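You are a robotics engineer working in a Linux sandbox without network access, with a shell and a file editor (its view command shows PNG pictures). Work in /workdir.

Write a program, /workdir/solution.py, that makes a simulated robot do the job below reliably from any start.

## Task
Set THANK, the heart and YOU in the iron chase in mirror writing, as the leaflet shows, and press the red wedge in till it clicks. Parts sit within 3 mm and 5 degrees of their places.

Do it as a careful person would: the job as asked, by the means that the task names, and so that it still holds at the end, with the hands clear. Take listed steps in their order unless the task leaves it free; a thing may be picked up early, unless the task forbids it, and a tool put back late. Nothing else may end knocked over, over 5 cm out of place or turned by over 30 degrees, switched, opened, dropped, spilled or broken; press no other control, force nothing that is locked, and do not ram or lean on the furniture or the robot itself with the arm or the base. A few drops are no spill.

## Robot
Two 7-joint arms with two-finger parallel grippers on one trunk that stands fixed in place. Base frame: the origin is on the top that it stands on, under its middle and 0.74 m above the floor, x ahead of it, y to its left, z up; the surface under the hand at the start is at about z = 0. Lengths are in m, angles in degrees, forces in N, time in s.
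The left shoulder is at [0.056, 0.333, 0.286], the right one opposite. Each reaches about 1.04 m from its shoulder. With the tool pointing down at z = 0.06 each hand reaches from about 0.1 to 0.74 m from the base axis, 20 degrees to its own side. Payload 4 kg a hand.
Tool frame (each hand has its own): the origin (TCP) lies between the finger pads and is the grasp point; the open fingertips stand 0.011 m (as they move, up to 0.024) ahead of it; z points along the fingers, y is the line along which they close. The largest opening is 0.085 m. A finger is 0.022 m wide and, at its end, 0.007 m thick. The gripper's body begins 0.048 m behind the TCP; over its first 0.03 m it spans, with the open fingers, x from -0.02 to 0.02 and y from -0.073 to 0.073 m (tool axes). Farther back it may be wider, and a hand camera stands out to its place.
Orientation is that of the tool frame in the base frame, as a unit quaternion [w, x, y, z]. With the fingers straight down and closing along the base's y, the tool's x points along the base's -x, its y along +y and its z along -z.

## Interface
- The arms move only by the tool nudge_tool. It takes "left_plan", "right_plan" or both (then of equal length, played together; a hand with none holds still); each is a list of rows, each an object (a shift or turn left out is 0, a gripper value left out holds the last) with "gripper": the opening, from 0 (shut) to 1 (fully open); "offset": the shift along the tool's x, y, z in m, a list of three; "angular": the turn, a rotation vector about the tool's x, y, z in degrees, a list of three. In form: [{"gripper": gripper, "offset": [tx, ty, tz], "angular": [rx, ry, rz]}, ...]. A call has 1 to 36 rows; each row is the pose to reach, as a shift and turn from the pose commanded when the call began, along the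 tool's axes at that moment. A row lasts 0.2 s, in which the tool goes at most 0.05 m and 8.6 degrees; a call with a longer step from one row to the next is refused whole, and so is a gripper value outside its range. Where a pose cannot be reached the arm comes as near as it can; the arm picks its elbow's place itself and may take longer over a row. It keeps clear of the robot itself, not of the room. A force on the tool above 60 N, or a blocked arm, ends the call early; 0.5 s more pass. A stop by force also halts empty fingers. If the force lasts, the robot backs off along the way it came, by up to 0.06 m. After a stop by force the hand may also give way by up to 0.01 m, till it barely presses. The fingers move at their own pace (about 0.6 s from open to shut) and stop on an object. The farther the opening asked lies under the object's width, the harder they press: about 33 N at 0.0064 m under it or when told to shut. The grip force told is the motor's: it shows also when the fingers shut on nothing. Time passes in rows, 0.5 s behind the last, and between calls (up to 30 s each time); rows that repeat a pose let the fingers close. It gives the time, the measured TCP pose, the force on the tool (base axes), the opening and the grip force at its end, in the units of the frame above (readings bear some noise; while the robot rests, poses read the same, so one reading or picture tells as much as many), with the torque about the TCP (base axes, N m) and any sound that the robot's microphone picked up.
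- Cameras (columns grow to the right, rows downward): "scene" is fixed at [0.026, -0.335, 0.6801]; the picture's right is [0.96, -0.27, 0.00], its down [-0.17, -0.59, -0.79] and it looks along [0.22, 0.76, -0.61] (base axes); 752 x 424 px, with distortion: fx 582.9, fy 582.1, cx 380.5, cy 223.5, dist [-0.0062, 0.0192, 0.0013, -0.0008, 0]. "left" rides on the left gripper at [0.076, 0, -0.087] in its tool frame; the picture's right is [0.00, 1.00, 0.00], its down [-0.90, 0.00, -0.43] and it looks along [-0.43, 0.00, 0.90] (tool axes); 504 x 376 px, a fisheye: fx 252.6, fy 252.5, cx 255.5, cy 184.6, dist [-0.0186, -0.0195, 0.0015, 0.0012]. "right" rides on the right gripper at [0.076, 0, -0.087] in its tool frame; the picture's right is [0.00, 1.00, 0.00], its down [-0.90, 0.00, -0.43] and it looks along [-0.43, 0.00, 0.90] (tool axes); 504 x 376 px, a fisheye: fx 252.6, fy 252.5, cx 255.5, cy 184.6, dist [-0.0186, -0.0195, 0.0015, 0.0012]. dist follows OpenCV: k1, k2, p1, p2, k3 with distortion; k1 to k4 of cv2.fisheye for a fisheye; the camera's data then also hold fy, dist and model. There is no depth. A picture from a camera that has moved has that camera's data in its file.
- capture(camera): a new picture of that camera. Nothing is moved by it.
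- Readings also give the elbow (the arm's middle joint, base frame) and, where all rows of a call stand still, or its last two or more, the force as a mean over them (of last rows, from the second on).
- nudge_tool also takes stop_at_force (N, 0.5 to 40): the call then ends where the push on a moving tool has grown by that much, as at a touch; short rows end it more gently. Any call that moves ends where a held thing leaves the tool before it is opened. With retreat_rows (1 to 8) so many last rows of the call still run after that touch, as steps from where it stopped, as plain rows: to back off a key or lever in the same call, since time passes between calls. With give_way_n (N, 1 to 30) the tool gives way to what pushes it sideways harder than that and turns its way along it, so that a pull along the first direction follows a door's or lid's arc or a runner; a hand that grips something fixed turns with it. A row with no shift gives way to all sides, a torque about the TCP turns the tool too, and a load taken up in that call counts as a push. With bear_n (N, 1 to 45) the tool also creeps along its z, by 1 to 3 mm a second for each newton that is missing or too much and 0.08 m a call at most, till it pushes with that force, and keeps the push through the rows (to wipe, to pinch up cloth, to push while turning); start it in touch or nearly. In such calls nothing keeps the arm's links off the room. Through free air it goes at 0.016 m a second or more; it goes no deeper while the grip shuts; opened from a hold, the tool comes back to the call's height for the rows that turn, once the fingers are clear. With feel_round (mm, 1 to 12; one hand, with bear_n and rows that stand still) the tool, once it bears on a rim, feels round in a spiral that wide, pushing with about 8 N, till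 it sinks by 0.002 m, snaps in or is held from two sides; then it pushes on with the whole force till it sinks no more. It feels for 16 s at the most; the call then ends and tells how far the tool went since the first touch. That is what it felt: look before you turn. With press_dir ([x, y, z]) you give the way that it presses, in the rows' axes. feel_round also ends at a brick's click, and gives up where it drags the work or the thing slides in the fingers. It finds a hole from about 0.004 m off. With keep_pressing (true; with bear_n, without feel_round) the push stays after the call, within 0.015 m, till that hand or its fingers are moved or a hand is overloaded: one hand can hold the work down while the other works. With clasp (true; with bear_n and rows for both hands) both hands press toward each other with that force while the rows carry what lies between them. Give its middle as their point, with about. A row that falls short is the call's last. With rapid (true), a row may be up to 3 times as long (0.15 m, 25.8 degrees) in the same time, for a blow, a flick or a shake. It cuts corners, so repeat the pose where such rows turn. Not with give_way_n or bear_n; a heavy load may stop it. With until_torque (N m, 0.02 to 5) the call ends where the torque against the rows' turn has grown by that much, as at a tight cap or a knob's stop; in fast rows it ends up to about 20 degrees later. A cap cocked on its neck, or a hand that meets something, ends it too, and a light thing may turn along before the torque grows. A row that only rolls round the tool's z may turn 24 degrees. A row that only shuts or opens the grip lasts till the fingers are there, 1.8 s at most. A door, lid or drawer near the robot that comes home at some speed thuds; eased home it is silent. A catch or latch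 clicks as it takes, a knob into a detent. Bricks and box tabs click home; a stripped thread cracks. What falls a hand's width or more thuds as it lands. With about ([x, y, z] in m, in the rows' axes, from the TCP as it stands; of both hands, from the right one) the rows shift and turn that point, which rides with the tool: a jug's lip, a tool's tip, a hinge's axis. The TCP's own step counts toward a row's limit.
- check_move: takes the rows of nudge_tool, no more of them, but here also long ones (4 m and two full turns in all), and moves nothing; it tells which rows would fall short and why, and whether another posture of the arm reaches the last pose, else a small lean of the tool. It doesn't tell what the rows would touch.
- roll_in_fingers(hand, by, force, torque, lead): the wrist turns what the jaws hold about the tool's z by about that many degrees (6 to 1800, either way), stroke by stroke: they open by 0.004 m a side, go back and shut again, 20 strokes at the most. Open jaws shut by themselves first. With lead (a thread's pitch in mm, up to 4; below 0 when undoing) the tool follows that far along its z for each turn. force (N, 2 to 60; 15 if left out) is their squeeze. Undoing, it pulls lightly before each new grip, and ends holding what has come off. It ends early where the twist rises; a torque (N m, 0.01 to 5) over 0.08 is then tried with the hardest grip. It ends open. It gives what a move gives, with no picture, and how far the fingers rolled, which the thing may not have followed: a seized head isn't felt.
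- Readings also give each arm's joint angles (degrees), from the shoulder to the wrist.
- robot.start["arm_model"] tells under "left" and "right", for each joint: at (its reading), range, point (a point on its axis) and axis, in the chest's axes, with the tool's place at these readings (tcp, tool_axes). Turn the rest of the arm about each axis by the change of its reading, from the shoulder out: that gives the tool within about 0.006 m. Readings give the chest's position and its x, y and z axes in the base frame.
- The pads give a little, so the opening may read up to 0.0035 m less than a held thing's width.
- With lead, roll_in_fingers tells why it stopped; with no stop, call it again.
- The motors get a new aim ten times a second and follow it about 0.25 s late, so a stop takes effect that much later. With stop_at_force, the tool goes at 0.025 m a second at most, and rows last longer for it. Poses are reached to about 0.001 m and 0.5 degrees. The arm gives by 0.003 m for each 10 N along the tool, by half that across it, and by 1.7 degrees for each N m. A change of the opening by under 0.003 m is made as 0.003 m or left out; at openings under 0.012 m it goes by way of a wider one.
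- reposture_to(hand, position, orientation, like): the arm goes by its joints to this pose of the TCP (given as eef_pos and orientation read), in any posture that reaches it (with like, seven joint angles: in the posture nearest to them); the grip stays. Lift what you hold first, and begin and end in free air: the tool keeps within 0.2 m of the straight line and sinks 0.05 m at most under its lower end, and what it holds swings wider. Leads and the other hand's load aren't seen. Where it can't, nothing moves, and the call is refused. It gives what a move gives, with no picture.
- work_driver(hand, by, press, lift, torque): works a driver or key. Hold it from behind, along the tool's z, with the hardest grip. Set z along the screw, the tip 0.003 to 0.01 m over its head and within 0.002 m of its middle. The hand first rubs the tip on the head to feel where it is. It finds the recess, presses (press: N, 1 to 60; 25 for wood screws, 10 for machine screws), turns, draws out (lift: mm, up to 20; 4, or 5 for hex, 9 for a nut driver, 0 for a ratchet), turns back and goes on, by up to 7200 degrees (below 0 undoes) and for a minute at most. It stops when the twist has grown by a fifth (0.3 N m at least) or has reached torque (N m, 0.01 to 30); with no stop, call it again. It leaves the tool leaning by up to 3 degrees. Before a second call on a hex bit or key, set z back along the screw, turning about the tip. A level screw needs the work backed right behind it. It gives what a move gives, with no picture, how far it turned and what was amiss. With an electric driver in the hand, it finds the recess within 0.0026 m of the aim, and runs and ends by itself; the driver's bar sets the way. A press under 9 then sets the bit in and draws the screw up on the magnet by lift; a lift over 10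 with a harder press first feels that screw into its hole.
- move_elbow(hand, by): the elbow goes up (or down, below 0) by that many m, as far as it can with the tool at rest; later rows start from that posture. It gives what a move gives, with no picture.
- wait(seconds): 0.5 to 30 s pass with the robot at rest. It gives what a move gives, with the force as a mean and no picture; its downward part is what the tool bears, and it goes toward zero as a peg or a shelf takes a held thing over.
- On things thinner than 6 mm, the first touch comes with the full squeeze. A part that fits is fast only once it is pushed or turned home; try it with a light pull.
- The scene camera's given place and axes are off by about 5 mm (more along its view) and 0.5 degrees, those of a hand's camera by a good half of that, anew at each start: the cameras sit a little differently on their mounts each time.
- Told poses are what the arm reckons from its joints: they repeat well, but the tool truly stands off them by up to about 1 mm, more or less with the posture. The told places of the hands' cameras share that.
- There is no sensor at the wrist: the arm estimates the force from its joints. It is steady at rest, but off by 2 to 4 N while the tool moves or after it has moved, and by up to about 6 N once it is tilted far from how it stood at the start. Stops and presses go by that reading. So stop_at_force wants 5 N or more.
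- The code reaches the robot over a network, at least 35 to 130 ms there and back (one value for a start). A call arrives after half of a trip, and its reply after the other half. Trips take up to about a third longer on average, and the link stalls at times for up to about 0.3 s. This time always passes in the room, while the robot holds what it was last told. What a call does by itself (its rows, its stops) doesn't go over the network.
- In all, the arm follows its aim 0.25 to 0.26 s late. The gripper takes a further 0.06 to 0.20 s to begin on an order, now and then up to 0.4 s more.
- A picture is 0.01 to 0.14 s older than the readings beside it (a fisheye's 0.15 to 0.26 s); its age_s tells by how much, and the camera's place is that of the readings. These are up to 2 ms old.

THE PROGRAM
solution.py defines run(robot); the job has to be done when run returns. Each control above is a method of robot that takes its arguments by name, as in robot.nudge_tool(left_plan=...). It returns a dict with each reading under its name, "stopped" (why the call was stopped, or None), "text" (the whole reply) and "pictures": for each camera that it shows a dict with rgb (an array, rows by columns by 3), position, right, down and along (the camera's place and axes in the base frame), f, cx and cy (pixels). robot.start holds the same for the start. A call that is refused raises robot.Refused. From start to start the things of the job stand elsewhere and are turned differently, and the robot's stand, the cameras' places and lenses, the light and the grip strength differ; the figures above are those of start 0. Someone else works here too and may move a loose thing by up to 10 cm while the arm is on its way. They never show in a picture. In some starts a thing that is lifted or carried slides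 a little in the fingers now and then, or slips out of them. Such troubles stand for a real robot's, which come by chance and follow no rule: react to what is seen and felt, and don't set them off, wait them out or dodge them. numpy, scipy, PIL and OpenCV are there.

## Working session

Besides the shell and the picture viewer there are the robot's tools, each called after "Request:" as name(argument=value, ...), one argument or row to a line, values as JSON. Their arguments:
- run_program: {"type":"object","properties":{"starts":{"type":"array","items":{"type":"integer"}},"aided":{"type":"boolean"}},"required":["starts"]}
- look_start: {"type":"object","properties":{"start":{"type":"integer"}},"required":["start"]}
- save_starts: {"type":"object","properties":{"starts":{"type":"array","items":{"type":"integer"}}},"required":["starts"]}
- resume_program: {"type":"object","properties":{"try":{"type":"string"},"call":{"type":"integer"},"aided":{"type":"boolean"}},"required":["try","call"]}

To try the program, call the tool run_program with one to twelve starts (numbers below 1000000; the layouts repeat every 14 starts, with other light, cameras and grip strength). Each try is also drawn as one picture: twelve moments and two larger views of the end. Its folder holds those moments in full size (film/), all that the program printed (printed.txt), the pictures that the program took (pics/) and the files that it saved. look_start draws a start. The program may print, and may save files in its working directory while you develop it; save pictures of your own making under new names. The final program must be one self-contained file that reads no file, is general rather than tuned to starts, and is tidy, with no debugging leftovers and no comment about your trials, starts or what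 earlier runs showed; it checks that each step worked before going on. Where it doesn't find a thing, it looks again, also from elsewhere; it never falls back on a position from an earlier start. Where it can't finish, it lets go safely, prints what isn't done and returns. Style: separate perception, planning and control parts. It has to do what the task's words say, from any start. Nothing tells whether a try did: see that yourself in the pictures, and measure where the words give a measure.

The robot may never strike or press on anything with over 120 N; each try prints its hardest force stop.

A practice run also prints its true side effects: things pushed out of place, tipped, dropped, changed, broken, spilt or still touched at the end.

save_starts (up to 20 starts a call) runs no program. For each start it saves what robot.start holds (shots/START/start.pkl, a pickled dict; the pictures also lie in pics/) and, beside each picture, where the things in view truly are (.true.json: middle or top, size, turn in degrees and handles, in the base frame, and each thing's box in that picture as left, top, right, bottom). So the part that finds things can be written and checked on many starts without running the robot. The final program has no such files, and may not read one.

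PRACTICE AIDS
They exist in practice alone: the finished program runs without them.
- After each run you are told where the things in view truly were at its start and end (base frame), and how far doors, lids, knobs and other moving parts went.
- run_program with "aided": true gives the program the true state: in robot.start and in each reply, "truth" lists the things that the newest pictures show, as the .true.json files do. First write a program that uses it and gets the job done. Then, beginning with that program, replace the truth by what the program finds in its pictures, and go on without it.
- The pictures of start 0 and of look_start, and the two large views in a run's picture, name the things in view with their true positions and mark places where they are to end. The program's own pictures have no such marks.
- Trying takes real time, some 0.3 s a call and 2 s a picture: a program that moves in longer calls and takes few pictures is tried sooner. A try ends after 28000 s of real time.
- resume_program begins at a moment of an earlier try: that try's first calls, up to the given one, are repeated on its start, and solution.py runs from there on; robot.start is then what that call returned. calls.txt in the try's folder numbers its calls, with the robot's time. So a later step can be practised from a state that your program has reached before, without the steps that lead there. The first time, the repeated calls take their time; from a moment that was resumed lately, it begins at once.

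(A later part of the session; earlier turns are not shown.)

```bash
cd /workdir && wc -l src/*.py && cat build.py && cat src/a_base.py src/b_a_model.py src/b_type.py
```

```text
  129 src/a_base.py
   75 src/b_a_model.py
   64 src/b_type.py
  117 src/c_view.py
  199 src/d_fixture.py
  296 src/e_pieces.py
  154 src/f_scene.py
  117 src/g_reach.py
  190 src/h_grasp.py
   96 src/k_arm.py
  435 src/m_job.py
   46 src/z_dev.py
 1918 total
import glob,sys,os,re
FILES=sorted(glob.glob('/workdir/src/*.py'))
def load(g):
    for f in FILES: exec(compile(open(f).read(),f,'exec'),g)
if __name__=='__main__':
    if 'dev' in sys.argv: text=''.join(open(f).read() for f in FILES)
    else: text=''.join(l for f in FILES if 'z_dev' not in f for l in open(f) if not l.rstrip().endswith('# dev'))
    open('/workdir/solution.py','w').write(text); print(len(text.splitlines()),'lines')
"""Sets THANK, the heart and YOU in the iron chase in mirror writing and locks the line with the wedge.

Lengths are in metres, angles in radians unless a name says degrees, poses are in the robot's base frame.
A piece's own frame has x along the line of type, y towards the head of its letter and z out of its face.
"""
import copy
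import itertools
import math
from dataclasses import dataclass, field, replace
from functools import cached_property

import cv2
import numpy as np
from scipy.ndimage import maximum_filter
from scipy.spatial.transform import Rotation

MM = 0.001
DEG = math.pi / 180
UP = np.array([0.0, 0.0, 1.0])

# ======================================================================================================
# Geometry
# ======================================================================================================


def turn(vector):
    """Rotation matrix of a rotation vector."""
    return cv2.Rodrigues(np.asarray(vector, float))[0]


def turn_vector(matrix):
    return Rotation.from_matrix(matrix).as_rotvec()


def about_z(angle):
    return turn(UP * angle)


def unit(vector):
    return vector / (np.linalg.norm(vector, axis=-1, keepdims=True) + 1e-12)


def wrap(angle):
    return (angle + math.pi) % (2 * math.pi) - math.pi


def direction_of(bearing, slope):
    """The unit vector that is tipped off the vertical by slope, towards that bearing."""
    return about_z(bearing) @ (math.sin(slope), 0, math.cos(slope))


def angle_between(a, b):
    return math.acos(np.clip(unit(a) @ unit(b), -1, 1))


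class Pose:
    """A rigid frame: origin p and axes R (as columns)."""

    def __init__(self, p=(0, 0, 0), R=np.eye(3)):
        self.p, self.R = np.array(p, float), np.array(R, float)

    @staticmethod
    def flat(x, y, yaw, z=0.0):
        return Pose((x, y, z), about_z(yaw))

    def __mul__(self, other):
        return Pose(self.p + self.R @ other.p, self.R @ other.R)

    def inverse(self):
        return Pose(-self.R.T @ self.p, self.R.T)

    def to_world(self, points):
        return np.asarray(points) @ self.R.T + self.p

    def to_local(self, points):
        return (np.asarray(points) - self.p) @ self.R

    def shifted(self, shift):
        return Pose(self.p + shift, self.R)

    def stepped(self, step):
        """Shifted by step[:3] and turned by step[3:], both along its own axes."""
        return self * Pose(step[:3], turn(step[3:]))

    @property
    def yaw(self):
        return math.atan2(self.R[1, 0], self.R[0, 0])

    def angle_to(self, other):
        return math.acos(np.clip((np.trace(self.R.T @ other.R) - 1) / 2, -1, 1))


def near(a, b, distance, angle):
    return np.linalg.norm(a.p - b.p) < distance and a.angle_to(b) < angle


CORNERS = np.array(list(itertools.product((-1.0, 1.0), repeat=3)))


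class Box:
    def __init__(self, pose, half):
        self.pose, self.half = pose, np.array(half, float)

    def moved(self, frame):
        return Box(frame * self.pose, self.half)

    def grown(self, margin):
        return Box(self.pose, self.half + margin)

    def corners(self):
        return self.pose.to_world(CORNERS * self.half)

    def distance(self, points):
        """Signed distance of points from the surface, below 0 inside."""
        q = np.abs(self.pose.to_local(points)) - self.half
        return np.linalg.norm(np.maximum(q, 0), axis=-1) + np.minimum(q.max(axis=-1), 0)

    def hit(self, origin, rays):
        """How far along each ray the box is met; infinite for a miss."""
        o, d = self.pose.to_local(origin), rays @ self.pose.R + 1e-12
        a, b = (-self.half - o) / d, (self.half - o) / d
        near, far = np.minimum(a, b).max(axis=-1), np.maximum(a, b).min(axis=-1)
        return np.where((near < far) & (near > 0), near, np.inf)


def hidden(eye, points, boxes):
    """Whether any of the boxes stands between the eye and each point."""
    rays = points - eye
    return np.any([box.hit(eye, rays) < 1 for box in boxes] + [np.zeros(points.shape[:-1], bool)], axis=0)


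# ======================================================================================================
# The shapes of the things and of the hand
# ======================================================================================================

BOARD_HALF = np.array([310, 120]) * MM
MAT_HALF = np.array([304, 114]) * MM
MAT_GRID = 25.4 * MM
BOARD_TOP = 9 * MM

CHASE_HALF = np.array([119.5, 26.5]) * MM  # the chase's x runs from the wedge's end to the start of the line
CHANNEL_HALF = np.array([107.5, 14.5]) * MM
CHASE_FLOOR = BOARD_TOP + 5 * MM
CHASE_RIM = BOARD_TOP + 16 * MM

PAGE_WIDTH, PAGE_LENGTH, PAGE_LEAN = 420 * MM, 315 * MM, 33 * DEG

CAMERA_ON_TOOL = np.array([76, 0, -87]) * MM
FULL_OPENING = 85 * MM
PAD_HALF_WIDTH = 11 * MM


def span(x, y, z):
    """The box between these limits, given in millimetres."""
    low, high = np.sort([x, y, z], axis=1).T * MM
    return Box(Pose((low + high) / 2), (high - low) / 2)


def tip_advance(opening):
    """How far the fingertips stand ahead of the TCP."""
    return np.interp(opening / MM, (0, 28, 42, 64.5, 85), (23.7, 23.3, 22.0, 17.6, 10.6)) * MM


def gripper_boxes(opening):
    """Pads, their backs, the links and the palm, in the tool frame."""
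    gap, tip = opening / 2 / MM, tip_advance(opening) / MM
    parts = ((11, gap, gap + 7, tip - 38, tip), (11, gap + 7, gap + 13, tip - 45, tip - 6),
             (19, gap - 3, min(gap + 32, 76), -50, tip - 41))
    return [span((-x, x), (s * inner, s * outer), z) for x, inner, outer, *z in parts for s in (-1, 1)] + [
        span((-20, 20), (-74, 74), (-100, -46))]


def hand_boxes(opening):
    """The gripper with the wrist, the connector, the camera and its housing."""
    return gripper_boxes(opening) + [
        span((-40, 40), (-40, 40), (-350, -95)), span((-56, -20), (-30, 30), (-125, -83)),
        span((20, 100), (-17, 17), (-117, -83)), span((30, 77), (-46, 46), (-175, -145))]


TABLE = span((-1000, 1000), (-1000, 1000), (-100, 0))
ROBOT_BOXES = [span((-120, 75), (-50, 50), (0, 90)), span((-20, 20), (-20, 20), (0, 900))] + [
    span((20, 100), (y - 40, y + 40), (0, 340)) for y in (-330, 330)]


def chase_boxes(chase):
    (x, y), (inner_x, inner_y) = CHASE_HALF / MM, CHANNEL_HALF / MM
    z = (BOARD_TOP / MM, CHASE_RIM / MM)
    walls = [span((-x, x), (s * inner_y, s * y), z) for s in (-1, 1)]
    ends = [span((s * inner_x, s * x), (-y, y), z) for s in (-1, 1)]
    return [box.moved(chase) for box in walls + ends + [span((-x, x), (-y, y), (z[0], CHASE_FLOOR / MM))]]


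def board_box(board):
    return Box(board.shifted(UP * BOARD_TOP / 2), (*BOARD_HALF, BOARD_TOP / 2))


def page_frame(leaflet):
    """The leaflet's page: z runs up it from the middle of its foot, x into it."""
    return leaflet * Pose(R=turn((0, PAGE_LEAN, 0)))


def leaflet_box(leaflet):
    side = PAGE_WIDTH / 2 / MM + 3
    return span((-3, 20), (-side, side), (0, PAGE_LENGTH / MM)).moved(page_frame(leaflet))


def arc(centre, radii, start, end, power=1.0):
    """Points on an ellipse between two angles in degrees; a power below 1 squares it off."""
    angles = np.linspace(start, end, 2 + abs(end - start) // 20) * DEG
    circle = np.stack([np.cos(angles), np.sin(angles)], axis=1)
    return (np.sign(circle) * np.abs(circle) ** power * radii + centre).tolist()


def mirrored(half):
    return half + [(-x, y) for x, y in reversed(half)]


def half_turned(half):
    return half + [(-x, -y) for x, y in half]


# Width of each block and the outline of its raised face in millimetres, as seen from above: in mirror writing.
FACES = {
    "T": (19, mirrored([(8, 11.8), (8, 7.9), (2, 7.9), (2, -11.8)])),
    "H": (22, mirrored([(5.5, 2), (5.5, 11.8), (9.5, 11.8), (9.5, -11.8), (5.5, -11.8), (5.5, -2)])),
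    "A": (23, mirrored([(0, 6), (2.7, -1.8), (0, -1.8), (0, -6), (4.3, -6), (6, -11.8), (10, -11.8), (2.8, 11.8),
                        (0, 11.8)])),
    "N": (22, half_turned([(-9.5, -11.8), (-9.5, 11.8), (-5.6, 11.8), (-5.6, -4), (5, 11.8)])),
    "K": (21, [(9, 11.8), (5, 11.8), (5, 2.3), (-4, 11.8), (-8.8, 11.8), (-0.7, 2), (-8.8, -11.8), (-4, -11.8),
               (2.3, -2), (5, -4), (5, -11.8), (9, -11.8)]),
    "heart": (26, mirrored([(0, 8)] + arc((5.6, 5.5), (6, 6), 140, -35) + [(0, -12)])),
    "Y": (22, mirrored([(0, 4), (5.3, 11.6), (10, 11.6), (2, -0.3), (2, -11.8)])),
    "O": (20, arc((0, 0), (8.8, 11.9), 0, 360, 0.8) + arc((0, 0), (4.6, 7.7), 360, 0, 0.8)),
    "U": (20, mirrored(arc((0, -3), (4.6, 4.6), -90, 0) + [(4.6, 11.8), (8.5, 11.8)]
                       + arc((0, -3), (8.5, 8.6), 0, -90))),
    "S": (18, half_turned(arc((0, 5), (7.2, 6.9), 150, -70) + arc((0, -5), (3.2, 2.9), 110, 330))),
    "E": (17, [(7, 11.8), (-7, 11.8), (-7, 7.8), (3, 7.8), (3, 2), (-5, 2), (-5, -2), (3, -2), (3, -7.8), (-7, -7.8),
               (-7, -11.8), (7, -11.8)]),
}
LINE = ("T", "H", "A", "N", "K", "heart", "Y", "O", "U", "wedge")
SAME_TURNED_ROUND = ("H", "N", "O", "S", "wedge")
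RELIEF = 2.5 * MM
CHAMFER = 3.5 * MM
SKIN = np.array([p for p in itertools.product(np.linspace(-1, 1, 7), repeat=3) if np.sort(np.abs(p))[1] == 1])


class Shape:
    """A kind of piece about the middle of its bounding box: a convex body and, on type, a raised face."""

    def __init__(self, name, size, outline=()):
        self.name, self.half = name, np.array(size) * MM / 2
        self.skin = SKIN * self.half
        self.face = np.array([[(x * MM, y * MM, self.half[2] - RELIEF * k) for x, y in outline] for k in (1, 0.5, 0)])
        self.middle = -UP * RELIEF / 2 * bool(outline)
        self.body = CORNERS * (self.half + self.middle) + self.middle
        if name == "wedge":
            low = CORNERS[:, 2] < 0
            foot, inward = self.body[low], CORNERS[low] * (-1, 0, 0)
            self.body = np.vstack([self.body[~low], foot + UP * CHAMFER, foot + inward * CHAMFER])
        ends = self.body.min(axis=0), self.body.max(axis=0)
        self.sides = [(axis, sign, end[axis], np.isclose(self.body[:, axis], end[axis]))
                      for axis in range(3) for sign, end in zip((-1, 1), ends)]
        self.redness = np.float32({"wedge": (1, 1, 1, 1), "heart": (0, 0, 0, 1)}.get(name, (0, 0, 0, 0)))


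SHAPES = {name: Shape(name, (width, 28, 23), outline) for name, (width, outline) in FACES.items()}
SHAPES["wedge"] = Shape("wedge", (18, 28, 20))
PLAIN_BLOCK = Shape("block", (23.5, 23.5, 22))
```

```bash
cd /workdir && cat src/c_view.py src/d_fixture.py
```

```text
# ======================================================================================================
# Perception: pictures
# ======================================================================================================

MAT_RATIOS = np.array([-0.55, 0.18])  # log(red / green) and log(green / blue) of the mat in white light
WOOD_WARMTH = ((0, 12, 40, 80, 130, 180, 215, 255), (6, 11, 30, 48, 66, 54, 38, 24))  # View.warm of wood by brightness


def ramp(x, low, high):
    return np.clip((x - low) / (high - low), 0, 1)


class View:
    """One picture. mount is the camera's offset from its told place, shared by all views of that camera."""

    def __init__(self, picture, mount, hand=(), load=()):
        self.rgb, self.mount, self.hand, self.load = picture["rgb"], mount, list(hand), list(load)
        u, _, vt = np.linalg.svd(np.stack([picture[k] for k in ("right", "down", "along")], axis=1))
        self.told = Pose(picture["position"], u @ vt)
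        self.focal = np.array([picture["f"], picture.get("fy", picture["f"])])
        self.centre = np.array([picture["cx"], picture["cy"]])
        self.dist = np.r_[picture.get("dist", []), np.zeros(5)]
        self.fisheye = picture.get("model") == "fisheye"

    @property
    def pose(self):
        return self.told.stepped(self.mount)

    def project(self, points, pose=None):
        q, k = (pose or self.pose).to_local(points), self.dist
        if self.fisheye:
            r = np.hypot(q[..., 0], q[..., 1]) + 1e-12
            a = np.minimum(np.arctan2(r, q[..., 2]), 1.5)
            s = a * a
            xy = q[..., :2] * (a * (1 + s * (k[0] + s * (k[1] + s * (k[2] + s * k[3])))) / r)[..., None]
        else:
            xy = np.clip(q[..., :2] / np.maximum(q[..., 2:], 1e-3), -1.2, 1.2)
            x, y = xy[..., 0], xy[..., 1]
            s = x * x + y * y
            skew = np.stack([2 * k[2] * x * y + k[3] * (s + 2 * x * x), 2 * k[3] * x * y + k[2] * (s + 2 * y * y)], -1)
            xy = xy * (1 + s * (k[0] + s * (k[1] + s * k[4])))[..., None] + skew
        return xy * self.focal + self.centre

    @staticmethod
    def sample(image, pixels, outside=0):
        pixels = pixels.astype(np.float32)
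        if pixels.ndim == 2:
            return View.sample(image, pixels[None], outside)[0]
        return cv2.remap(image, pixels, None, cv2.INTER_LINEAR, borderValue=outside)

    def shows(self, points, margin=3 * MM):
        """Whether these points lie in the picture and aren't hidden by the camera's hand or what that holds."""
        pose, pixels = self.pose, self.project(points)
        inside = ((pixels > 3) & (pixels < np.array(self.rgb.shape[1::-1]) - 4)).all(axis=-1)
        inside &= unit(points - pose.p) @ pose.R[:, 2] > 0.57
        return inside & ~hidden(pose.p, points, [box.grown(margin) for box in self.hand + self.load])

    def values(self, image, points, margin=3 * MM):
        """The image's values at these points; NaN where they don't show."""
        return np.where(self.shows(points, margin), self.sample(image, self.project(points)), np.nan)

    @cached_property
    def brightness(self):
        return cv2.cvtColor(self.rgb.astype(np.float32), cv2.COLOR_RGB2GRAY)

    @cached_property
    def tints(self):
        """Red minus green and green minus blue, with the camera's colour cast taken out."""
        rgb = cv2.GaussianBlur(self.rgb.astype(np.float32), (0, 0), 0.6)
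        ratios, lit = -np.diff(np.log(rgb + 4), axis=-1), (self.brightness > 55) & (self.brightness < 190)
        cast, mat = np.zeros(2), lit & (ratios[..., 0] < -0.33) & (ratios[..., 1] > 0)
        if mat.sum() > 500:
            cast = np.clip(np.median(ratios[mat], axis=0) - MAT_RATIOS, -0.15, 0.15)
        grey = lit & (np.abs(ratios - cast) < 0.09).all(axis=-1)
        if grey.sum() > 8000:
            cast = np.median(ratios[grey], axis=0)
        return -np.diff(rgb * np.exp([-cast[0], 0, cast[1]]).astype(np.float32), axis=-1)

    @cached_property
    def warm(self):
        """A mix of the tints that is 0 on all greys and on the mat, and grows with the light on wood and on red."""
        return np.maximum(self.tints @ np.float32([0.39, 1]), 0) * (1 - self.burnt)

    @cached_property
    def burnt(self):
        """Where glare or over-exposure has left no colour."""
        return ramp(cv2.GaussianBlur(self.rgb.min(axis=-1).astype(np.float32), (0, 0), 1), 185, 215)

    @cached_property
    def full_warmth(self):
        """How warm wood would be at each pixel's brightness."""
        return np.interp(cv2.GaussianBlur(self.brightness, (0, 0), 1.3), *WOOD_WARMTH).astype(np.float32)

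    @cached_property
    def green(self):
        return ramp(-self.tints[..., 0] / (self.brightness + 6), 0.14, 0.28)

    @cached_property
    def red(self):
        return ramp(self.tints @ np.float32([1, -1.4]) / (self.full_warmth + 3), 0.3, 0.9) * (1 - self.burnt)

    @cached_property
    def wood(self):
        return ramp(self.warm / self.full_warmth, 0.22, 0.72) * (1 - self.red)


def ground_grid(frame, half, step):
    """Points on the frame's plane, as an image whose columns run along its x."""
    x, y = (np.arange(-round(h / step), round(h / step) + 1) * step for h in half)
    return frame.to_world(np.stack(np.broadcast_arrays(x[None], y[:, None], 0.0), axis=-1))


def best_of(views, image_name, points):
    """The highest value that any view has at each point; NaN where none shows it."""
    return np.fmax.reduce([view.values(getattr(view, image_name), points) for view in views])


# ======================================================================================================
# Perception: board, chase and the cameras' mounts
# ======================================================================================================


def find_board(views):
    """The board as the large green rectangle on the table, with its y away from the robot; None if not all seen."""
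    step = 4 * MM
    points = ground_grid(Pose((0.35, 0, BOARD_TOP)), (0.45, 0.9), step)
    green = cv2.morphologyEx(np.uint8(best_of(views, "green", points) > 0.5), cv2.MORPH_OPEN, np.ones((3, 3)))
    count, labels, stats, _ = cv2.connectedComponentsWithStats(green)
    if count < 2:
        return None
    mat = points[labels == 1 + stats[1:, cv2.CC_STAT_AREA].argmax()]
    centre, size, degrees = cv2.minAreaRect(np.float32(mat[:, :2]))
    if np.abs(np.sort(size)[::-1] - 2 * MAT_HALF).max() > 35 * MM:
        return None
    yaw = (degrees + 90 * (size[1] > size[0])) * DEG
    return Pose.flat(*centre, yaw if math.sin(yaw) < 0 else yaw + math.pi)


def find_chase(views, board):
    """The chase as the bar that hides the mat, turned by its red marks; None if there is no such bar."""
    step = 3 * MM
    points = ground_grid(board.shifted(UP * (CHASE_RIM + BOARD_TOP) / 2), MAT_HALF, step)
    covered = np.float32(np.nan_to_num(1 - 2 * best_of(views, "green", points)))
    best = (0.55, None)
    for yaw in np.arange(0, 180, 2) * DEG:
        gap = Box(Pose.flat(0, 0, yaw), (*CHASE_HALF, 1)).distance(ground_grid(Pose(), (0.135, 0.135), step))
        bar, ring = gap < 0, (gap > 0) & (gap < 12 * MM)
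        score = cv2.filter2D(covered, -1, np.float32(bar / bar.sum() - ring / ring.sum()) / 2,
                             borderType=cv2.BORDER_CONSTANT)
        if score.max() > best[0]:
            best = (score.max(), Pose.flat(*points.reshape(-1, 3)[score.argmax()][:2], board.yaw + yaw))
    if best[1] is None:
        return None
    ways = [best[1], best[1] * Pose.flat(0, 0, math.pi)]
    marks = [np.nansum(best_of(views, "red", ground_grid(way * Pose((-0.098, 0, 0.02)), (0.012, 0.024), step)))
             for way in ways]
    return ways[np.argmax(marks)] if max(marks) > 2 * min(marks) + 3 else None


def find_leaflet(views, board):
    """The middle of the foot of the pale page that leans back behind the board, with x the way it leans."""
    up, across = np.linspace(0.01, 0.2, 20), np.linspace(-1, 1, 21) * (PAGE_WIDTH / 2 - 5 * MM)
    rim = np.array([(0, s * PAGE_WIDTH / 2, z) for s in (-1, 1) for z in up] + [(0, y, 3 * MM) for y in across])
    outward = np.array([(0, s, 0) for s in (-1, 1) for _ in up] + [(0, 0, -1)] * len(across))

    def contrast(foot, band):
        page = page_frame(foot)
        inner, outer = (page.to_world(rim + k * band * outward) for k in (-1, 1))
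        steps = np.concatenate([np.log((view.values(view.brightness, inner) + 10)
                                       / (view.values(view.brightness, outer) + 10)) for view in views])
        return np.nansum(np.clip(steps, -0.5, 0.5))

    behind = board * Pose.flat(0, BOARD_HALF[1], math.pi / 2)
    foot = max((behind * Pose.flat(x, y, 0) for x in np.arange(0, 0.1, 0.015) for y in np.arange(-0.24, 0.25, 0.02)),
               key=lambda foot: contrast(foot, 15 * MM))
    for band in (12 * MM, 8 * MM, 5 * MM, 3 * MM, 3 * MM):
        foot = max((foot * Pose.flat(*np.multiply(move, band * np.array([0.6, 0.6, 3])))
                    for move in itertools.product((0, -1, 1), repeat=3)), key=lambda foot: contrast(foot, band))
    return foot


def line_samples(across_x, across_y, half, z, step):
    """Points with in-plane normals on lines of constant x and of constant y that span +-half."""
    points, normals = [], []
    for axis, places in enumerate((across_x, across_y)):
        reach = half[1 - axis] - 3 * MM
        for place in places:
            for t in np.linspace(-reach, reach, max(4, int(2 * reach / step))):
                points.append((place, t, z) if axis == 0 else (t, place, z))
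                normals.append(np.eye(3)[axis] * (-1 if place < 0 else 1))
    return np.array(points), np.array(normals)


def rectangle_samples(half, z, step):
    return line_samples((-half[0], half[0]), (-half[1], half[1]), half, z, step)


MAT_EDGE = rectangle_samples(MAT_HALF, BOARD_TOP, 8 * MM)
MAT_LINES = line_samples(np.arange(-11, 12) * MAT_GRID, np.arange(-4, 5) * MAT_GRID, MAT_HALF, BOARD_TOP, 11 * MM)
CHASE_OUTER = rectangle_samples(CHASE_HALF, CHASE_RIM, 4 * MM)
CHASE_INNER = rectangle_samples(CHANNEL_HALF, CHASE_RIM, 4 * MM)


@dataclass
class Edges:
    """Model points of the board or the chase, and where in a view their edges were found."""
    view: View
    points: np.ndarray
    pixels: np.ndarray
    normals: np.ndarray
    sought: int

    def errors(self, body_pose):
        return ((self.view.project(body_pose.to_world(self.points)) - self.pixels) * self.normals).sum(axis=1)


def find_edges(view, pose, samples, kind, reach, wanted):
    """Searches across each sample for a bright line ("ridge"), a step up along its normal ("rise") or any "step"."""
    points, normals = samples
    world, outward = pose.to_world(points), normals @ pose.R.T
    pixels = view.project(world)
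    keep = view.shows(world) & (np.linalg.norm(world - view.pose.p, axis=1) < 0.42)
    keep &= wanted(world, outward)
    if not keep.any():
        return Edges(view, points[keep], pixels[keep], pixels[keep], 0)
    points, world, outward, pixels = points[keep], world[keep], outward[keep], pixels[keep]
    along = unit(view.project(world + MM * np.cross(UP, outward)) - pixels)
    across = along[:, ::-1] * (-1, 1)
    across *= np.sign(((view.project(world + MM * outward) - pixels) * across).sum(axis=1))[:, None]
    offsets = np.arange(-reach - 2, reach + 2.1, 0.5)
    line = pixels[:, None] + offsets[:, None] * across[:, None]
    profile = sum(view.sample(view.brightness, line + k * along[:, None]) for k in range(-3, 4)) / 7
    if kind == "ridge":
        sides = np.stack([profile[:, :-8], profile[:, 8:]])
        response, least = profile[:, 4:-4] - sides.mean(axis=0), 1.5 + 0.6 * np.ptp(sides, axis=0)
    else:
        response = profile[:, 6:-2] - profile[:, 2:-6]
        response, least = np.abs(response) if kind == "step" else response, np.full(response.shape, 7)
    rows, best = np.arange(len(points)), response.argmax(axis=1)
    peak = np.clip(best, 1, response.shape[1] - 2)
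    before, top, after = (response[rows, peak + k] for k in (-1, 0, 1))
    good = (peak == best) & (top > least[rows, peak])
    shift = offsets[4:-4][peak] + 0.25 * (before - after) / (before - 2 * top + after - 1e-6)
    return Edges(view, points[good], (pixels + shift[:, None] * across)[good], across[good], len(good))


def board_edges(view, board, reach):
    def on_mat(world, outward, offsets):
        return np.all([view.sample(view.green, view.project(world + k * MM * outward)) > 0.6 for k in offsets], axis=0)

    found = [find_edges(view, board, MAT_EDGE, "rise", reach,
                        lambda world, outward: on_mat(world, outward, (-4 - reach,)))]
    if reach < 6:
        found.append(find_edges(view, board, MAT_LINES, "ridge", reach,
                                lambda world, outward: on_mat(world, outward, (-3, 3))))
    return found


def chase_edges(view, chase, reach, in_front=()):
    eye = view.pose.p

    def in_sight(world, outward):
        return ~hidden(eye, world, [box.grown(2.5 * MM) for box in in_front])

    def clear_of_foot(world, outward):
        """An outer edge is left out where the foot of its wall shows right beside it."""
        gap = np.linalg.norm(view.project(world - UP * (CHASE_RIM - BOARD_TOP)) - view.project(world), axis=1)
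        facing = ((eye - world) * outward).sum(axis=1)
        wide = gap * facing / np.linalg.norm((eye - world)[:, :2], axis=1) > 2 * reach
        return in_sight(world, outward) & ((facing < 0) | wide)

    return [find_edges(view, chase, CHASE_OUTER, "step", reach, clear_of_foot),
            find_edges(view, chase, CHASE_INNER, "rise", reach, in_sight)]


def solve(errors, x, start, spread, scale):
    """Least squares that shrugs off errors well beyond scale and is drawn towards start by 1 per spread."""
    for _ in range(4):
        now = errors(x)
        slope = np.stack([(errors(x + 1e-3 * step) - now) * 1e3 for step in np.diag(spread)], axis=1)
        weighted = slope.T / (1 + (now / scale) ** 2)
        x = x - spread * np.linalg.solve(weighted @ slope + np.eye(len(x)), weighted @ now + (x - start) / spread)
    return x


def calibrate(views, board, mounts):
    """The board, fitted together with the mounts of the cameras that took the views; these are set in place."""
    start = np.r_[board.p[:2], board.yaw, np.zeros(6 * len(mounts))]
    spread = np.r_[0.02, 0.02, 0.1, ([2 * MM, 2 * MM, 4 * MM] + [0.2 * DEG] * 3) * len(mounts)]
    x = np.r_[start[:3], np.ravel(mounts)]

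    def errors(x):
        for mount, value in zip(mounts, x[3:].reshape(-1, 6)):
            mount[:] = value
        return np.concatenate([e.errors(Pose.flat(*x[:3])) for e in edges])

    for reach in (14, 10, 7, 4, 2.5, 2):
        edges = [e for view in views for e in board_edges(view, Pose.flat(*x[:3]), reach)]
        x = solve(errors, x, start, spread, reach / 5)
        misses = np.abs(errors(x))
    return Pose.flat(*x[:3]) if len(misses) > 400 and np.median(misses) < 0.6 else None


def fit_chase(views, chase, in_front, reaches, spread):
    """The chase fitted to the edges of its rim, and the share of the visible rim that was found there."""
    start = x = np.r_[chase.p[:2], chase.yaw]

    def errors(x):
        return np.concatenate([e.errors(Pose.flat(*x)) for e in edges])

    for reach in reaches:
        edges = [e for view in views for e in chase_edges(view, Pose.flat(*x), reach, in_front)]
        x = solve(errors, x, start, np.array([spread, spread, 10 * spread]), reach / 5)
    return Pose.flat(*x), (np.abs(errors(x)) < 1).sum() / max(20, sum(e.sought for e in edges))
```

```bash
cd /workdir && cat src/e_pieces.py
```

```text
# ======================================================================================================
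# Perception: the pieces, by drawing their shapes and comparing that with the pictures
# ======================================================================================================

PATCH_REACH, PATCH_STEP, OVERSAMPLING = 29 * MM, 1 * MM, 3
PATCH_SIZE = 2 * round(PATCH_REACH / PATCH_STEP) + 1
LAYERS = (255 * np.eye(4)).tolist()
DISC = cv2.getStructuringElement(cv2.MORPH_ELLIPSE, (9, 9))
CUBE_TURNS = Rotation.create_group("O").as_matrix().round()
TURNS_BETWEEN = [about_z(yaw * DEG) for yaw in range(0, 360, 18) if yaw % 90]
FREE, FLAT = np.eye(6), np.eye(6)[[0, 1, 5]]
PROBE = np.array([0.6 * MM] * 3 + [2.5 * DEG] * 3)


class Surroundings:
    """What may hide a piece, what it may rest on, and what has a piece's colours without being it."""

    def __init__(self, board, chase, leaflet, others=()):
        self.board, self.chase, self.others = board, chase, list(others)
        self.supports = [board_box(board)] + chase_boxes(chase) + self.others
        self.marks = span((-110, -87), (-25, 25), (CHASE_FLOOR / MM, CHASE_RIM / MM)).moved(chase)
        self.solids = self.supports + ROBOT_BOXES + [leaflet_box(leaflet)]
        self.coloured = [box.grown(1.5 * MM) for box in self.others] + [leaflet_box(leaflet).grown(4 * MM)]

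    def lookalikes(self, eye, rays):
        """For wood and for red, the rays that end on something else of that colour."""
        on_top = self.board.to_local(eye + rays * ((BOARD_TOP - eye[2]) / rays[..., 2:]))
        border = (self.supports[0].grown(1.5 * MM).hit(eye, rays) < np.inf) & (
            np.abs(on_top[..., :2]) > MAT_HALF - 1.5 * MM).any(axis=-1)
        both = hidden(eye, eye + 10 * rays, self.coloured)
        return np.stack([both | border, both | (self.marks.hit(eye, rays) < np.inf)], axis=-1)

    def height_over(self, points):
        """How far these points could sink before the first of them rests on something."""
        sky, floor = points * (1, 1, 0) + UP, np.zeros(len(points))
        for box in self.supports:
            if box.distance(points[0]) < 45 * MM:
                floor = np.maximum(floor, 1 - Box(box.pose, box.half - (MM, MM, 0)).hit(sky, -UP))
        return (points[:, 2] - floor).min()

    def beyond_edges(self, point):
        """For board and chase, how far the point lies outside its nearest edge, and which way that edge faces."""
        for frame, half in ((self.board, BOARD_HALF), (self.chase, CHASE_HALF)):
            local = frame.to_local(point)[:2]
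            axis = (np.abs(local) - half).argmax()
            yield abs(local[axis]) - half[axis], frame.R[:, axis] * np.sign(local[axis])

    def levels(self, point):
        """The heights at which a piece near this point could lie flat."""
        (board, _), (chase, _) = self.beyond_edges(point)
        fixed = ((0, board > 0), (BOARD_TOP, board < 8 * MM and chase > 0), (CHASE_RIM, chase < 8 * MM),
                 (CHASE_FLOOR, chase < 0))
        return [level for level, possible in fixed if possible] + [
            box.corners()[:, 2].max() for box in self.others if np.linalg.norm((box.pose.p - point)[:2]) < 16 * MM]

    def leanings(self, point):
        """The directions in which a piece near this point could lean off an edge or off another piece."""
        (board, off_board), (chase, off_chase) = self.beyond_edges(point)
        across = self.chase.R[:, 1]
        ways = [off_board] * int(-12 * MM < board < 24 * MM) + [off_chase] * int(-12 * MM < chase < 24 * MM)
        ways += [across, -across] * int(chase < -8 * MM)
        return ways + [unit((point - box.pose.p) * (1, 1, 0)) for box in self.others if box.distance(point) < 14 * MM]


class Patch:
    """What one view shows round one piece, as a pinhole camera aimed at it would see that. Three layers tell how
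    warm each place is, whether it has a piece's colour and whether it is red. Anything may show where there is a
    lookalike behind; a fourth layer charges for such places, so that a fit gains nothing by uncovering them."""

    def __init__(self, view, near, surroundings):
        eye, centre = view.pose.p, near.pose.p
        along = unit(centre - eye)
        right = unit(np.cross(view.pose.R[:, 1], along))
        self.view, self.distance = view, np.linalg.norm(centre - eye)
        self.frame = Pose(eye, np.stack([right, np.cross(along, right), along], axis=1))
        points = ground_grid(Pose(centre, self.frame.R), (PATCH_REACH, PATCH_REACH), PATCH_STEP)
        pixels, rays = view.project(points), points - eye
        depth = near.hit(eye, rays)
        own = depth < np.inf
        covered = hidden(eye, eye + rays * np.where(own, depth, 0)[..., None], surroundings.solids)
        usable = view.shows(eye + rays * np.where(own, depth, 1)[..., None], 2 * MM)
        usable &= cv2.dilate(np.uint8(covered), np.ones((3, 3))) == 0
        clear = usable * (1 - view.sample(view.burnt, pixels))
        self.visible, self.worth = clear[own].mean(), min(1, 0.18 / self.distance)
        self.blur = math.hypot(self.distance / 200, 0.4 * MM) / PATCH_STEP
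        warm, wood, red = (view.sample(image, pixels) for image in (view.warm, view.wood, view.red))
        lit, lookalike = ramp(view.sample(view.brightness, pixels), 10, 40), surroundings.lookalikes(eye, rays)
        alike, sure = lookalike.any(axis=-1), warm[own & usable & (wood + red > 0.7)]
        scale = max(np.percentile(sure, 75), 8) if len(sure) > 40 else 30

        def layers(*images):
            return np.float32(np.stack(np.broadcast_arrays(*images), axis=-1)).reshape(-1, 4)

        self.seen = layers(warm / scale, wood + red, red, 0)
        self.background = self.seen * layers(alike, alike, lookalike[..., 1], 0) + np.float32([0, 0, 0, 1])
        self.weight = layers(clear, 0.4 * clear * lit, 0.4 * clear * lit, 0.28 * clear * own * alike) * self.worth

    def outline(self, points):
        """Places on the oversampled canvas, in sixteenths of a pixel."""
        q = self.frame.to_local(points)
        at = (q[..., :2] / q[..., 2:] * self.distance + PATCH_REACH) / PATCH_STEP
        return np.int32(((at + 0.5) * OVERSAMPLING - 0.5) * 16)

    def draw(self, shape, pose):
        """How much of each pixel is filled by the sides across x, y and z and by the raised face or the chamfers."""
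        canvas = np.zeros((PATCH_SIZE * OVERSAMPLING, PATCH_SIZE * OVERSAMPLING, 4), np.uint8)
        eye, body = pose.to_local(self.frame.p), self.outline(pose.to_world(shape.body))
        sides = [(cv2.convexHull(body[corners]), axis) for axis, sign, place, corners in shape.sides
                 if sign * (eye[axis] - place) > 0]
        extra = self.outline(pose.to_world(shape.face)) if shape.face.size else [cv2.convexHull(body)]
        extra = [(polygon, 3) for polygon in extra]
        for polygon, layer in sides + extra if shape.face.size and eye[2] > shape.half[2] - RELIEF else extra + sides:
            cv2.fillPoly(canvas, [polygon], LAYERS[layer], shift=4)
        drawn = cv2.resize(canvas, (PATCH_SIZE, PATCH_SIZE), interpolation=cv2.INTER_AREA) * np.float32(1 / 255)
        return cv2.GaussianBlur(drawn, (0, 0), self.blur).reshape(-1, 4)

    def errors(self, shape, pose, blur=0.0):
        """Drawn minus seen. Each side is given the light that suits it best; a black face has no warmth."""
        drawn = self.draw(shape, pose)
        errors = (1 - drawn @ np.ones((4, 1), np.float32)) * self.background - self.seen
        lit = drawn[:, :3 + int(shape.redness[3])]
        weighted = (lit * self.weight[:, :1]).T
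        light = np.linalg.solve(weighted @ lit + 3 * np.eye(len(weighted)), 3 * 0.8 - weighted @ errors[:, 0])
        errors[:, 0] += lit @ np.float32(np.clip(light, 0.12, 1.6))
        errors[:, 1] += drawn @ np.float32([1, 1, 1, shape.redness[3]])
        errors[:, 1] += (1 - shape.redness[3]) * drawn[:, 3] * np.minimum(self.seen[:, 1], 0.6)
        errors[:, 2] += drawn @ shape.redness
        errors *= self.weight
        return (cv2.GaussianBlur(errors.reshape(PATCH_SIZE, -1, 4), (0, 0), blur) if blur else errors).ravel()

    def lacks(self, fit):
        """Whether enough of the place of this fit is in sight to tell that the piece isn't there."""
        body = self.draw(fit.shape, fit.pose)[:, :3].sum(axis=1) * self.weight[:, 1] / (0.4 * self.worth)
        return body.sum() > 150 and body @ self.seen[:, 1] < 0.3 * body.sum()


def patches_of(views, near, surroundings, count=4):
    """The best few views of a place, from as different directions as there are."""
    centre = near.pose.p
    patches = [Patch(view, near, surroundings) for view in views
               if np.linalg.norm(view.pose.p - centre) < 0.36 and view.shows(centre[None], -3 * MM)[0]]
    patches, chosen = [patch for patch in patches if patch.visible > 0.45], []

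    def use(patch):
        apart = min([angle_between(patch.frame.R[:, 2], other.frame.R[:, 2]) for other in chosen] + [40 * DEG])
        return patch.visible / patch.distance ** 2 * (apart + 5 * DEG)

    while patches and len(chosen) < count:
        chosen.append(max(patches, key=use))
        patches.remove(chosen[-1])
    return chosen


@dataclass
class Fit:
    shape: Shape
    pose: Pose
    cost: float = math.inf
    level: float = None  # the height of what it lies flat on; None for a piece that leans

    @property
    def box(self):
        return Box(self.pose, self.shape.half)

    @property
    def lean(self):
        """How far the piece is from lying flat on one of its sides."""
        return math.acos(min(1, np.abs(self.pose.R[2]).max()))

    @property
    def doubt(self):
        """The cost, raised for positions that are rare or have more ways to match by chance."""
        leaning = 1 if self.level is not None else 1.15 if self.lean > 9 * DEG else 1.6
        return self.cost * leaning * (1.15 if self.pose.R[2, 2] < -0.7 else 1)

    def twins(self):
        """The poses in which the piece looks just the same."""
        return [self.pose] + [self.pose * Pose.flat(0, 0, math.pi)] * (self.shape.name in SAME_TURNED_ROUND)

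    def agrees_with(self, other):
        return self.shape is other.shape and any(pose.angle_to(other.pose) < 40 * DEG for pose in self.twins())


def mismatch(patches, shape, pose, blur=0.0):
    return np.concatenate([patch.errors(shape, pose, blur) for patch in patches])


def missed_share(patches, fit):
    """The errors of a fit as a share of all that there is to explain."""
    errors = mismatch(patches, fit.shape, fit.pose).reshape(-1, 4)
    seen = np.concatenate([patch.weight * (patch.seen - patch.background * (
        1 - patch.draw(fit.shape, fit.pose).sum(axis=1, keepdims=True))) for patch in patches])
    return np.square(errors[:, :3]).sum() / (np.square(seen[:, :3]).sum() + 1)


def refine(patches, shape, pose, freedoms, surroundings=None, rounds=6, blur=0.0):
    """Moves a shape along the freedoms (shifts and turns in base axes) until it matches the patches best.
    With surroundings it is also held to rest on them."""

    def moved(pose, amounts):
        step = amounts @ freedoms * PROBE
        return Pose(pose.p + step[:3], turn(step[3:]) @ pose.R)

    def errors(pose):
        gap = surroundings.height_over(pose.to_world(shape.skin)) if surroundings else 0.0
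        return np.r_[mismatch(patches, shape, pose, blur), np.clip(gap / MM, -6, 6)]

    now, probes = errors(pose), np.eye(len(freedoms))
    for _ in range(rounds):
        slope = np.stack([errors(moved(pose, probe)) - errors(moved(pose, -probe)) for probe in probes]) / 2
        step = -np.linalg.solve(slope @ slope.T + 0.05 * probes, slope @ now)
        step /= max(1, np.abs(step).max() / 4)
        tried = [(errors(moved(pose, k * step)), k) for k in (0.4, 1, 2)]
        after, k = min(tried, key=lambda result: result[0] @ result[0])
        if after @ after > 0.998 * (now @ now):
            break
        pose, now = moved(pose, k * step), after
    return Fit(shape, pose, float(now @ now))


def laid_flat(shape, pose, level):
    """The nearest pose in which the shape lies flat at that level."""
    axis = np.abs(pose.R[2]).argmax()
    up = pose.R[:, axis] * np.sign(pose.R[2, axis])
    return Pose((*pose.p[:2], level + shape.half[axis]), turn(unit(np.cross(up, UP)) * angle_between(up, UP)) @ pose.R)


def fitted(patches, shape, pose, level, surroundings, **options):
    """A fit that lies flat at the level or, with none, leans as it likes."""
    if level is None:
        return refine(patches, shape, pose, FREE, surroundings, **options)
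    return replace(refine(patches, shape, laid_flat(shape, pose, level), FLAT, **options), level=level)


def rough_fits(patches, centre, surroundings):
    """Fits of a plain block that fills the same outlines: one for each level and one for each way of leaning."""
    filled = [copy.copy(patch) for patch in patches]
    for patch in filled:
        solid = cv2.morphologyEx(patch.seen.reshape(PATCH_SIZE, -1, 4), cv2.MORPH_CLOSE, DISC).reshape(-1, 4)
        patch.seen = solid * np.float32([1, 1, 0, 0])
        patch.background = np.maximum(patch.seen * (patch.background[:, 1:2] != 0), np.float32([0, 0, 0, 1]))
    yaws, fits = [about_z(yaw * DEG) for yaw in (0, 30, 60)], []
    for level in surroundings.levels(centre):
        fits.append([fitted(filled, PLAIN_BLOCK, Pose(centre, R), level, surroundings, rounds=8, blur=1.5) for R in yaws])
    for way in surroundings.leanings(centre):
        tip = turn(np.cross(UP, way) * 25 * DEG)
        freedoms = np.vstack([FREE[:3], np.r_[0, 0, 0, tip[:, 2]]])
        fits.append([refine(filled, PLAIN_BLOCK, Pose(centre, tip @ R), freedoms, surroundings, 8, 1.5) for R in yaws])
    return [min(tries, key=lambda fit: fit.cost) for tries in fits]


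def best_round(patches, fit, turns, count, surroundings):
    """The best few fits of any shape that has the middle of this fit and is turned from it by one of the turns."""
    middle, guesses = fit.pose * Pose(fit.shape.middle), []
    for shape, R in itertools.product(SHAPES.values(), turns):
        pose = middle * Pose(R=R) * Pose(-shape.middle)
        guesses.append((shape, pose if fit.level is None else laid_flat(shape, pose, fit.level)))
    guesses.sort(key=lambda guess: np.square(mismatch(patches, *guess, 1.5)).sum())
    return [fitted(patches, *guess, fit.level, surroundings) for guess in guesses[:count]]


def rivals(patches, fit, surroundings):
    """The best fits in the same place: several with the face the same way, one with it on each other side."""
    fits = best_round(patches, fit, [R for R in CUBE_TURNS if R[2, 2] == 1], 6, surroundings)
    for normal in np.vstack([np.eye(3)[:2], -np.eye(3)]):
        fits += best_round(patches, fit, [R for R in CUBE_TURNS if R[:, 2] @ normal == 1], 1, surroundings)
    return fits


def recognise(patches, centre, surroundings):
    """Fits of the likeliest shapes in their likeliest positions."""
    fits, roughs = [], rough_fits(patches, centre, surroundings)
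    for rough in roughs:
        if rough.cost < 1.8 * min(other.cost for other in roughs):
            fits += best_round(patches, rough, list(CUBE_TURNS) + TURNS_BETWEEN, 5, surroundings)
    return fits + rivals(patches, min(fits, key=lambda fit: fit.doubt), surroundings)


def piece_spots(views, surroundings):
    """Places on and round the board that have a piece's colours in all views and aren't explained otherwise."""
    step = 3 * MM
    points = ground_grid(surroundings.board.shifted(UP * 17 * MM), BOARD_HALF + 0.12, step)
    votes, voters = np.zeros(points.shape[:2]), np.zeros(points.shape[:2])
    for view in views:
        eye, pixels = view.pose.p, view.project(points)
        colours = np.stack([view.sample(view.wood, pixels), view.sample(view.red, pixels)], axis=-1)
        explained = surroundings.lookalikes(eye, points - eye)
        weight = (view.shows(points) & ~hidden(eye, points, ROBOT_BOXES) & ~explained.all(axis=-1)) * ramp(
            -np.linalg.norm(points - eye, axis=-1), -0.4, -0.2)
        votes += weight * cv2.morphologyEx((colours * ~explained).max(axis=-1), cv2.MORPH_CLOSE, np.ones((3, 3)))
        voters += weight * ~explained[..., 0]
    score = cv2.GaussianBlur(votes, (0, 0), 1.7) / (cv2.GaussianBlur(voters, (0, 0), 1.7) + 0.15)
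    peaks = (score == maximum_filter(score, 11)) & (score > 0.42)
    return list(points[peaks][np.argsort(-score[peaks])])
```

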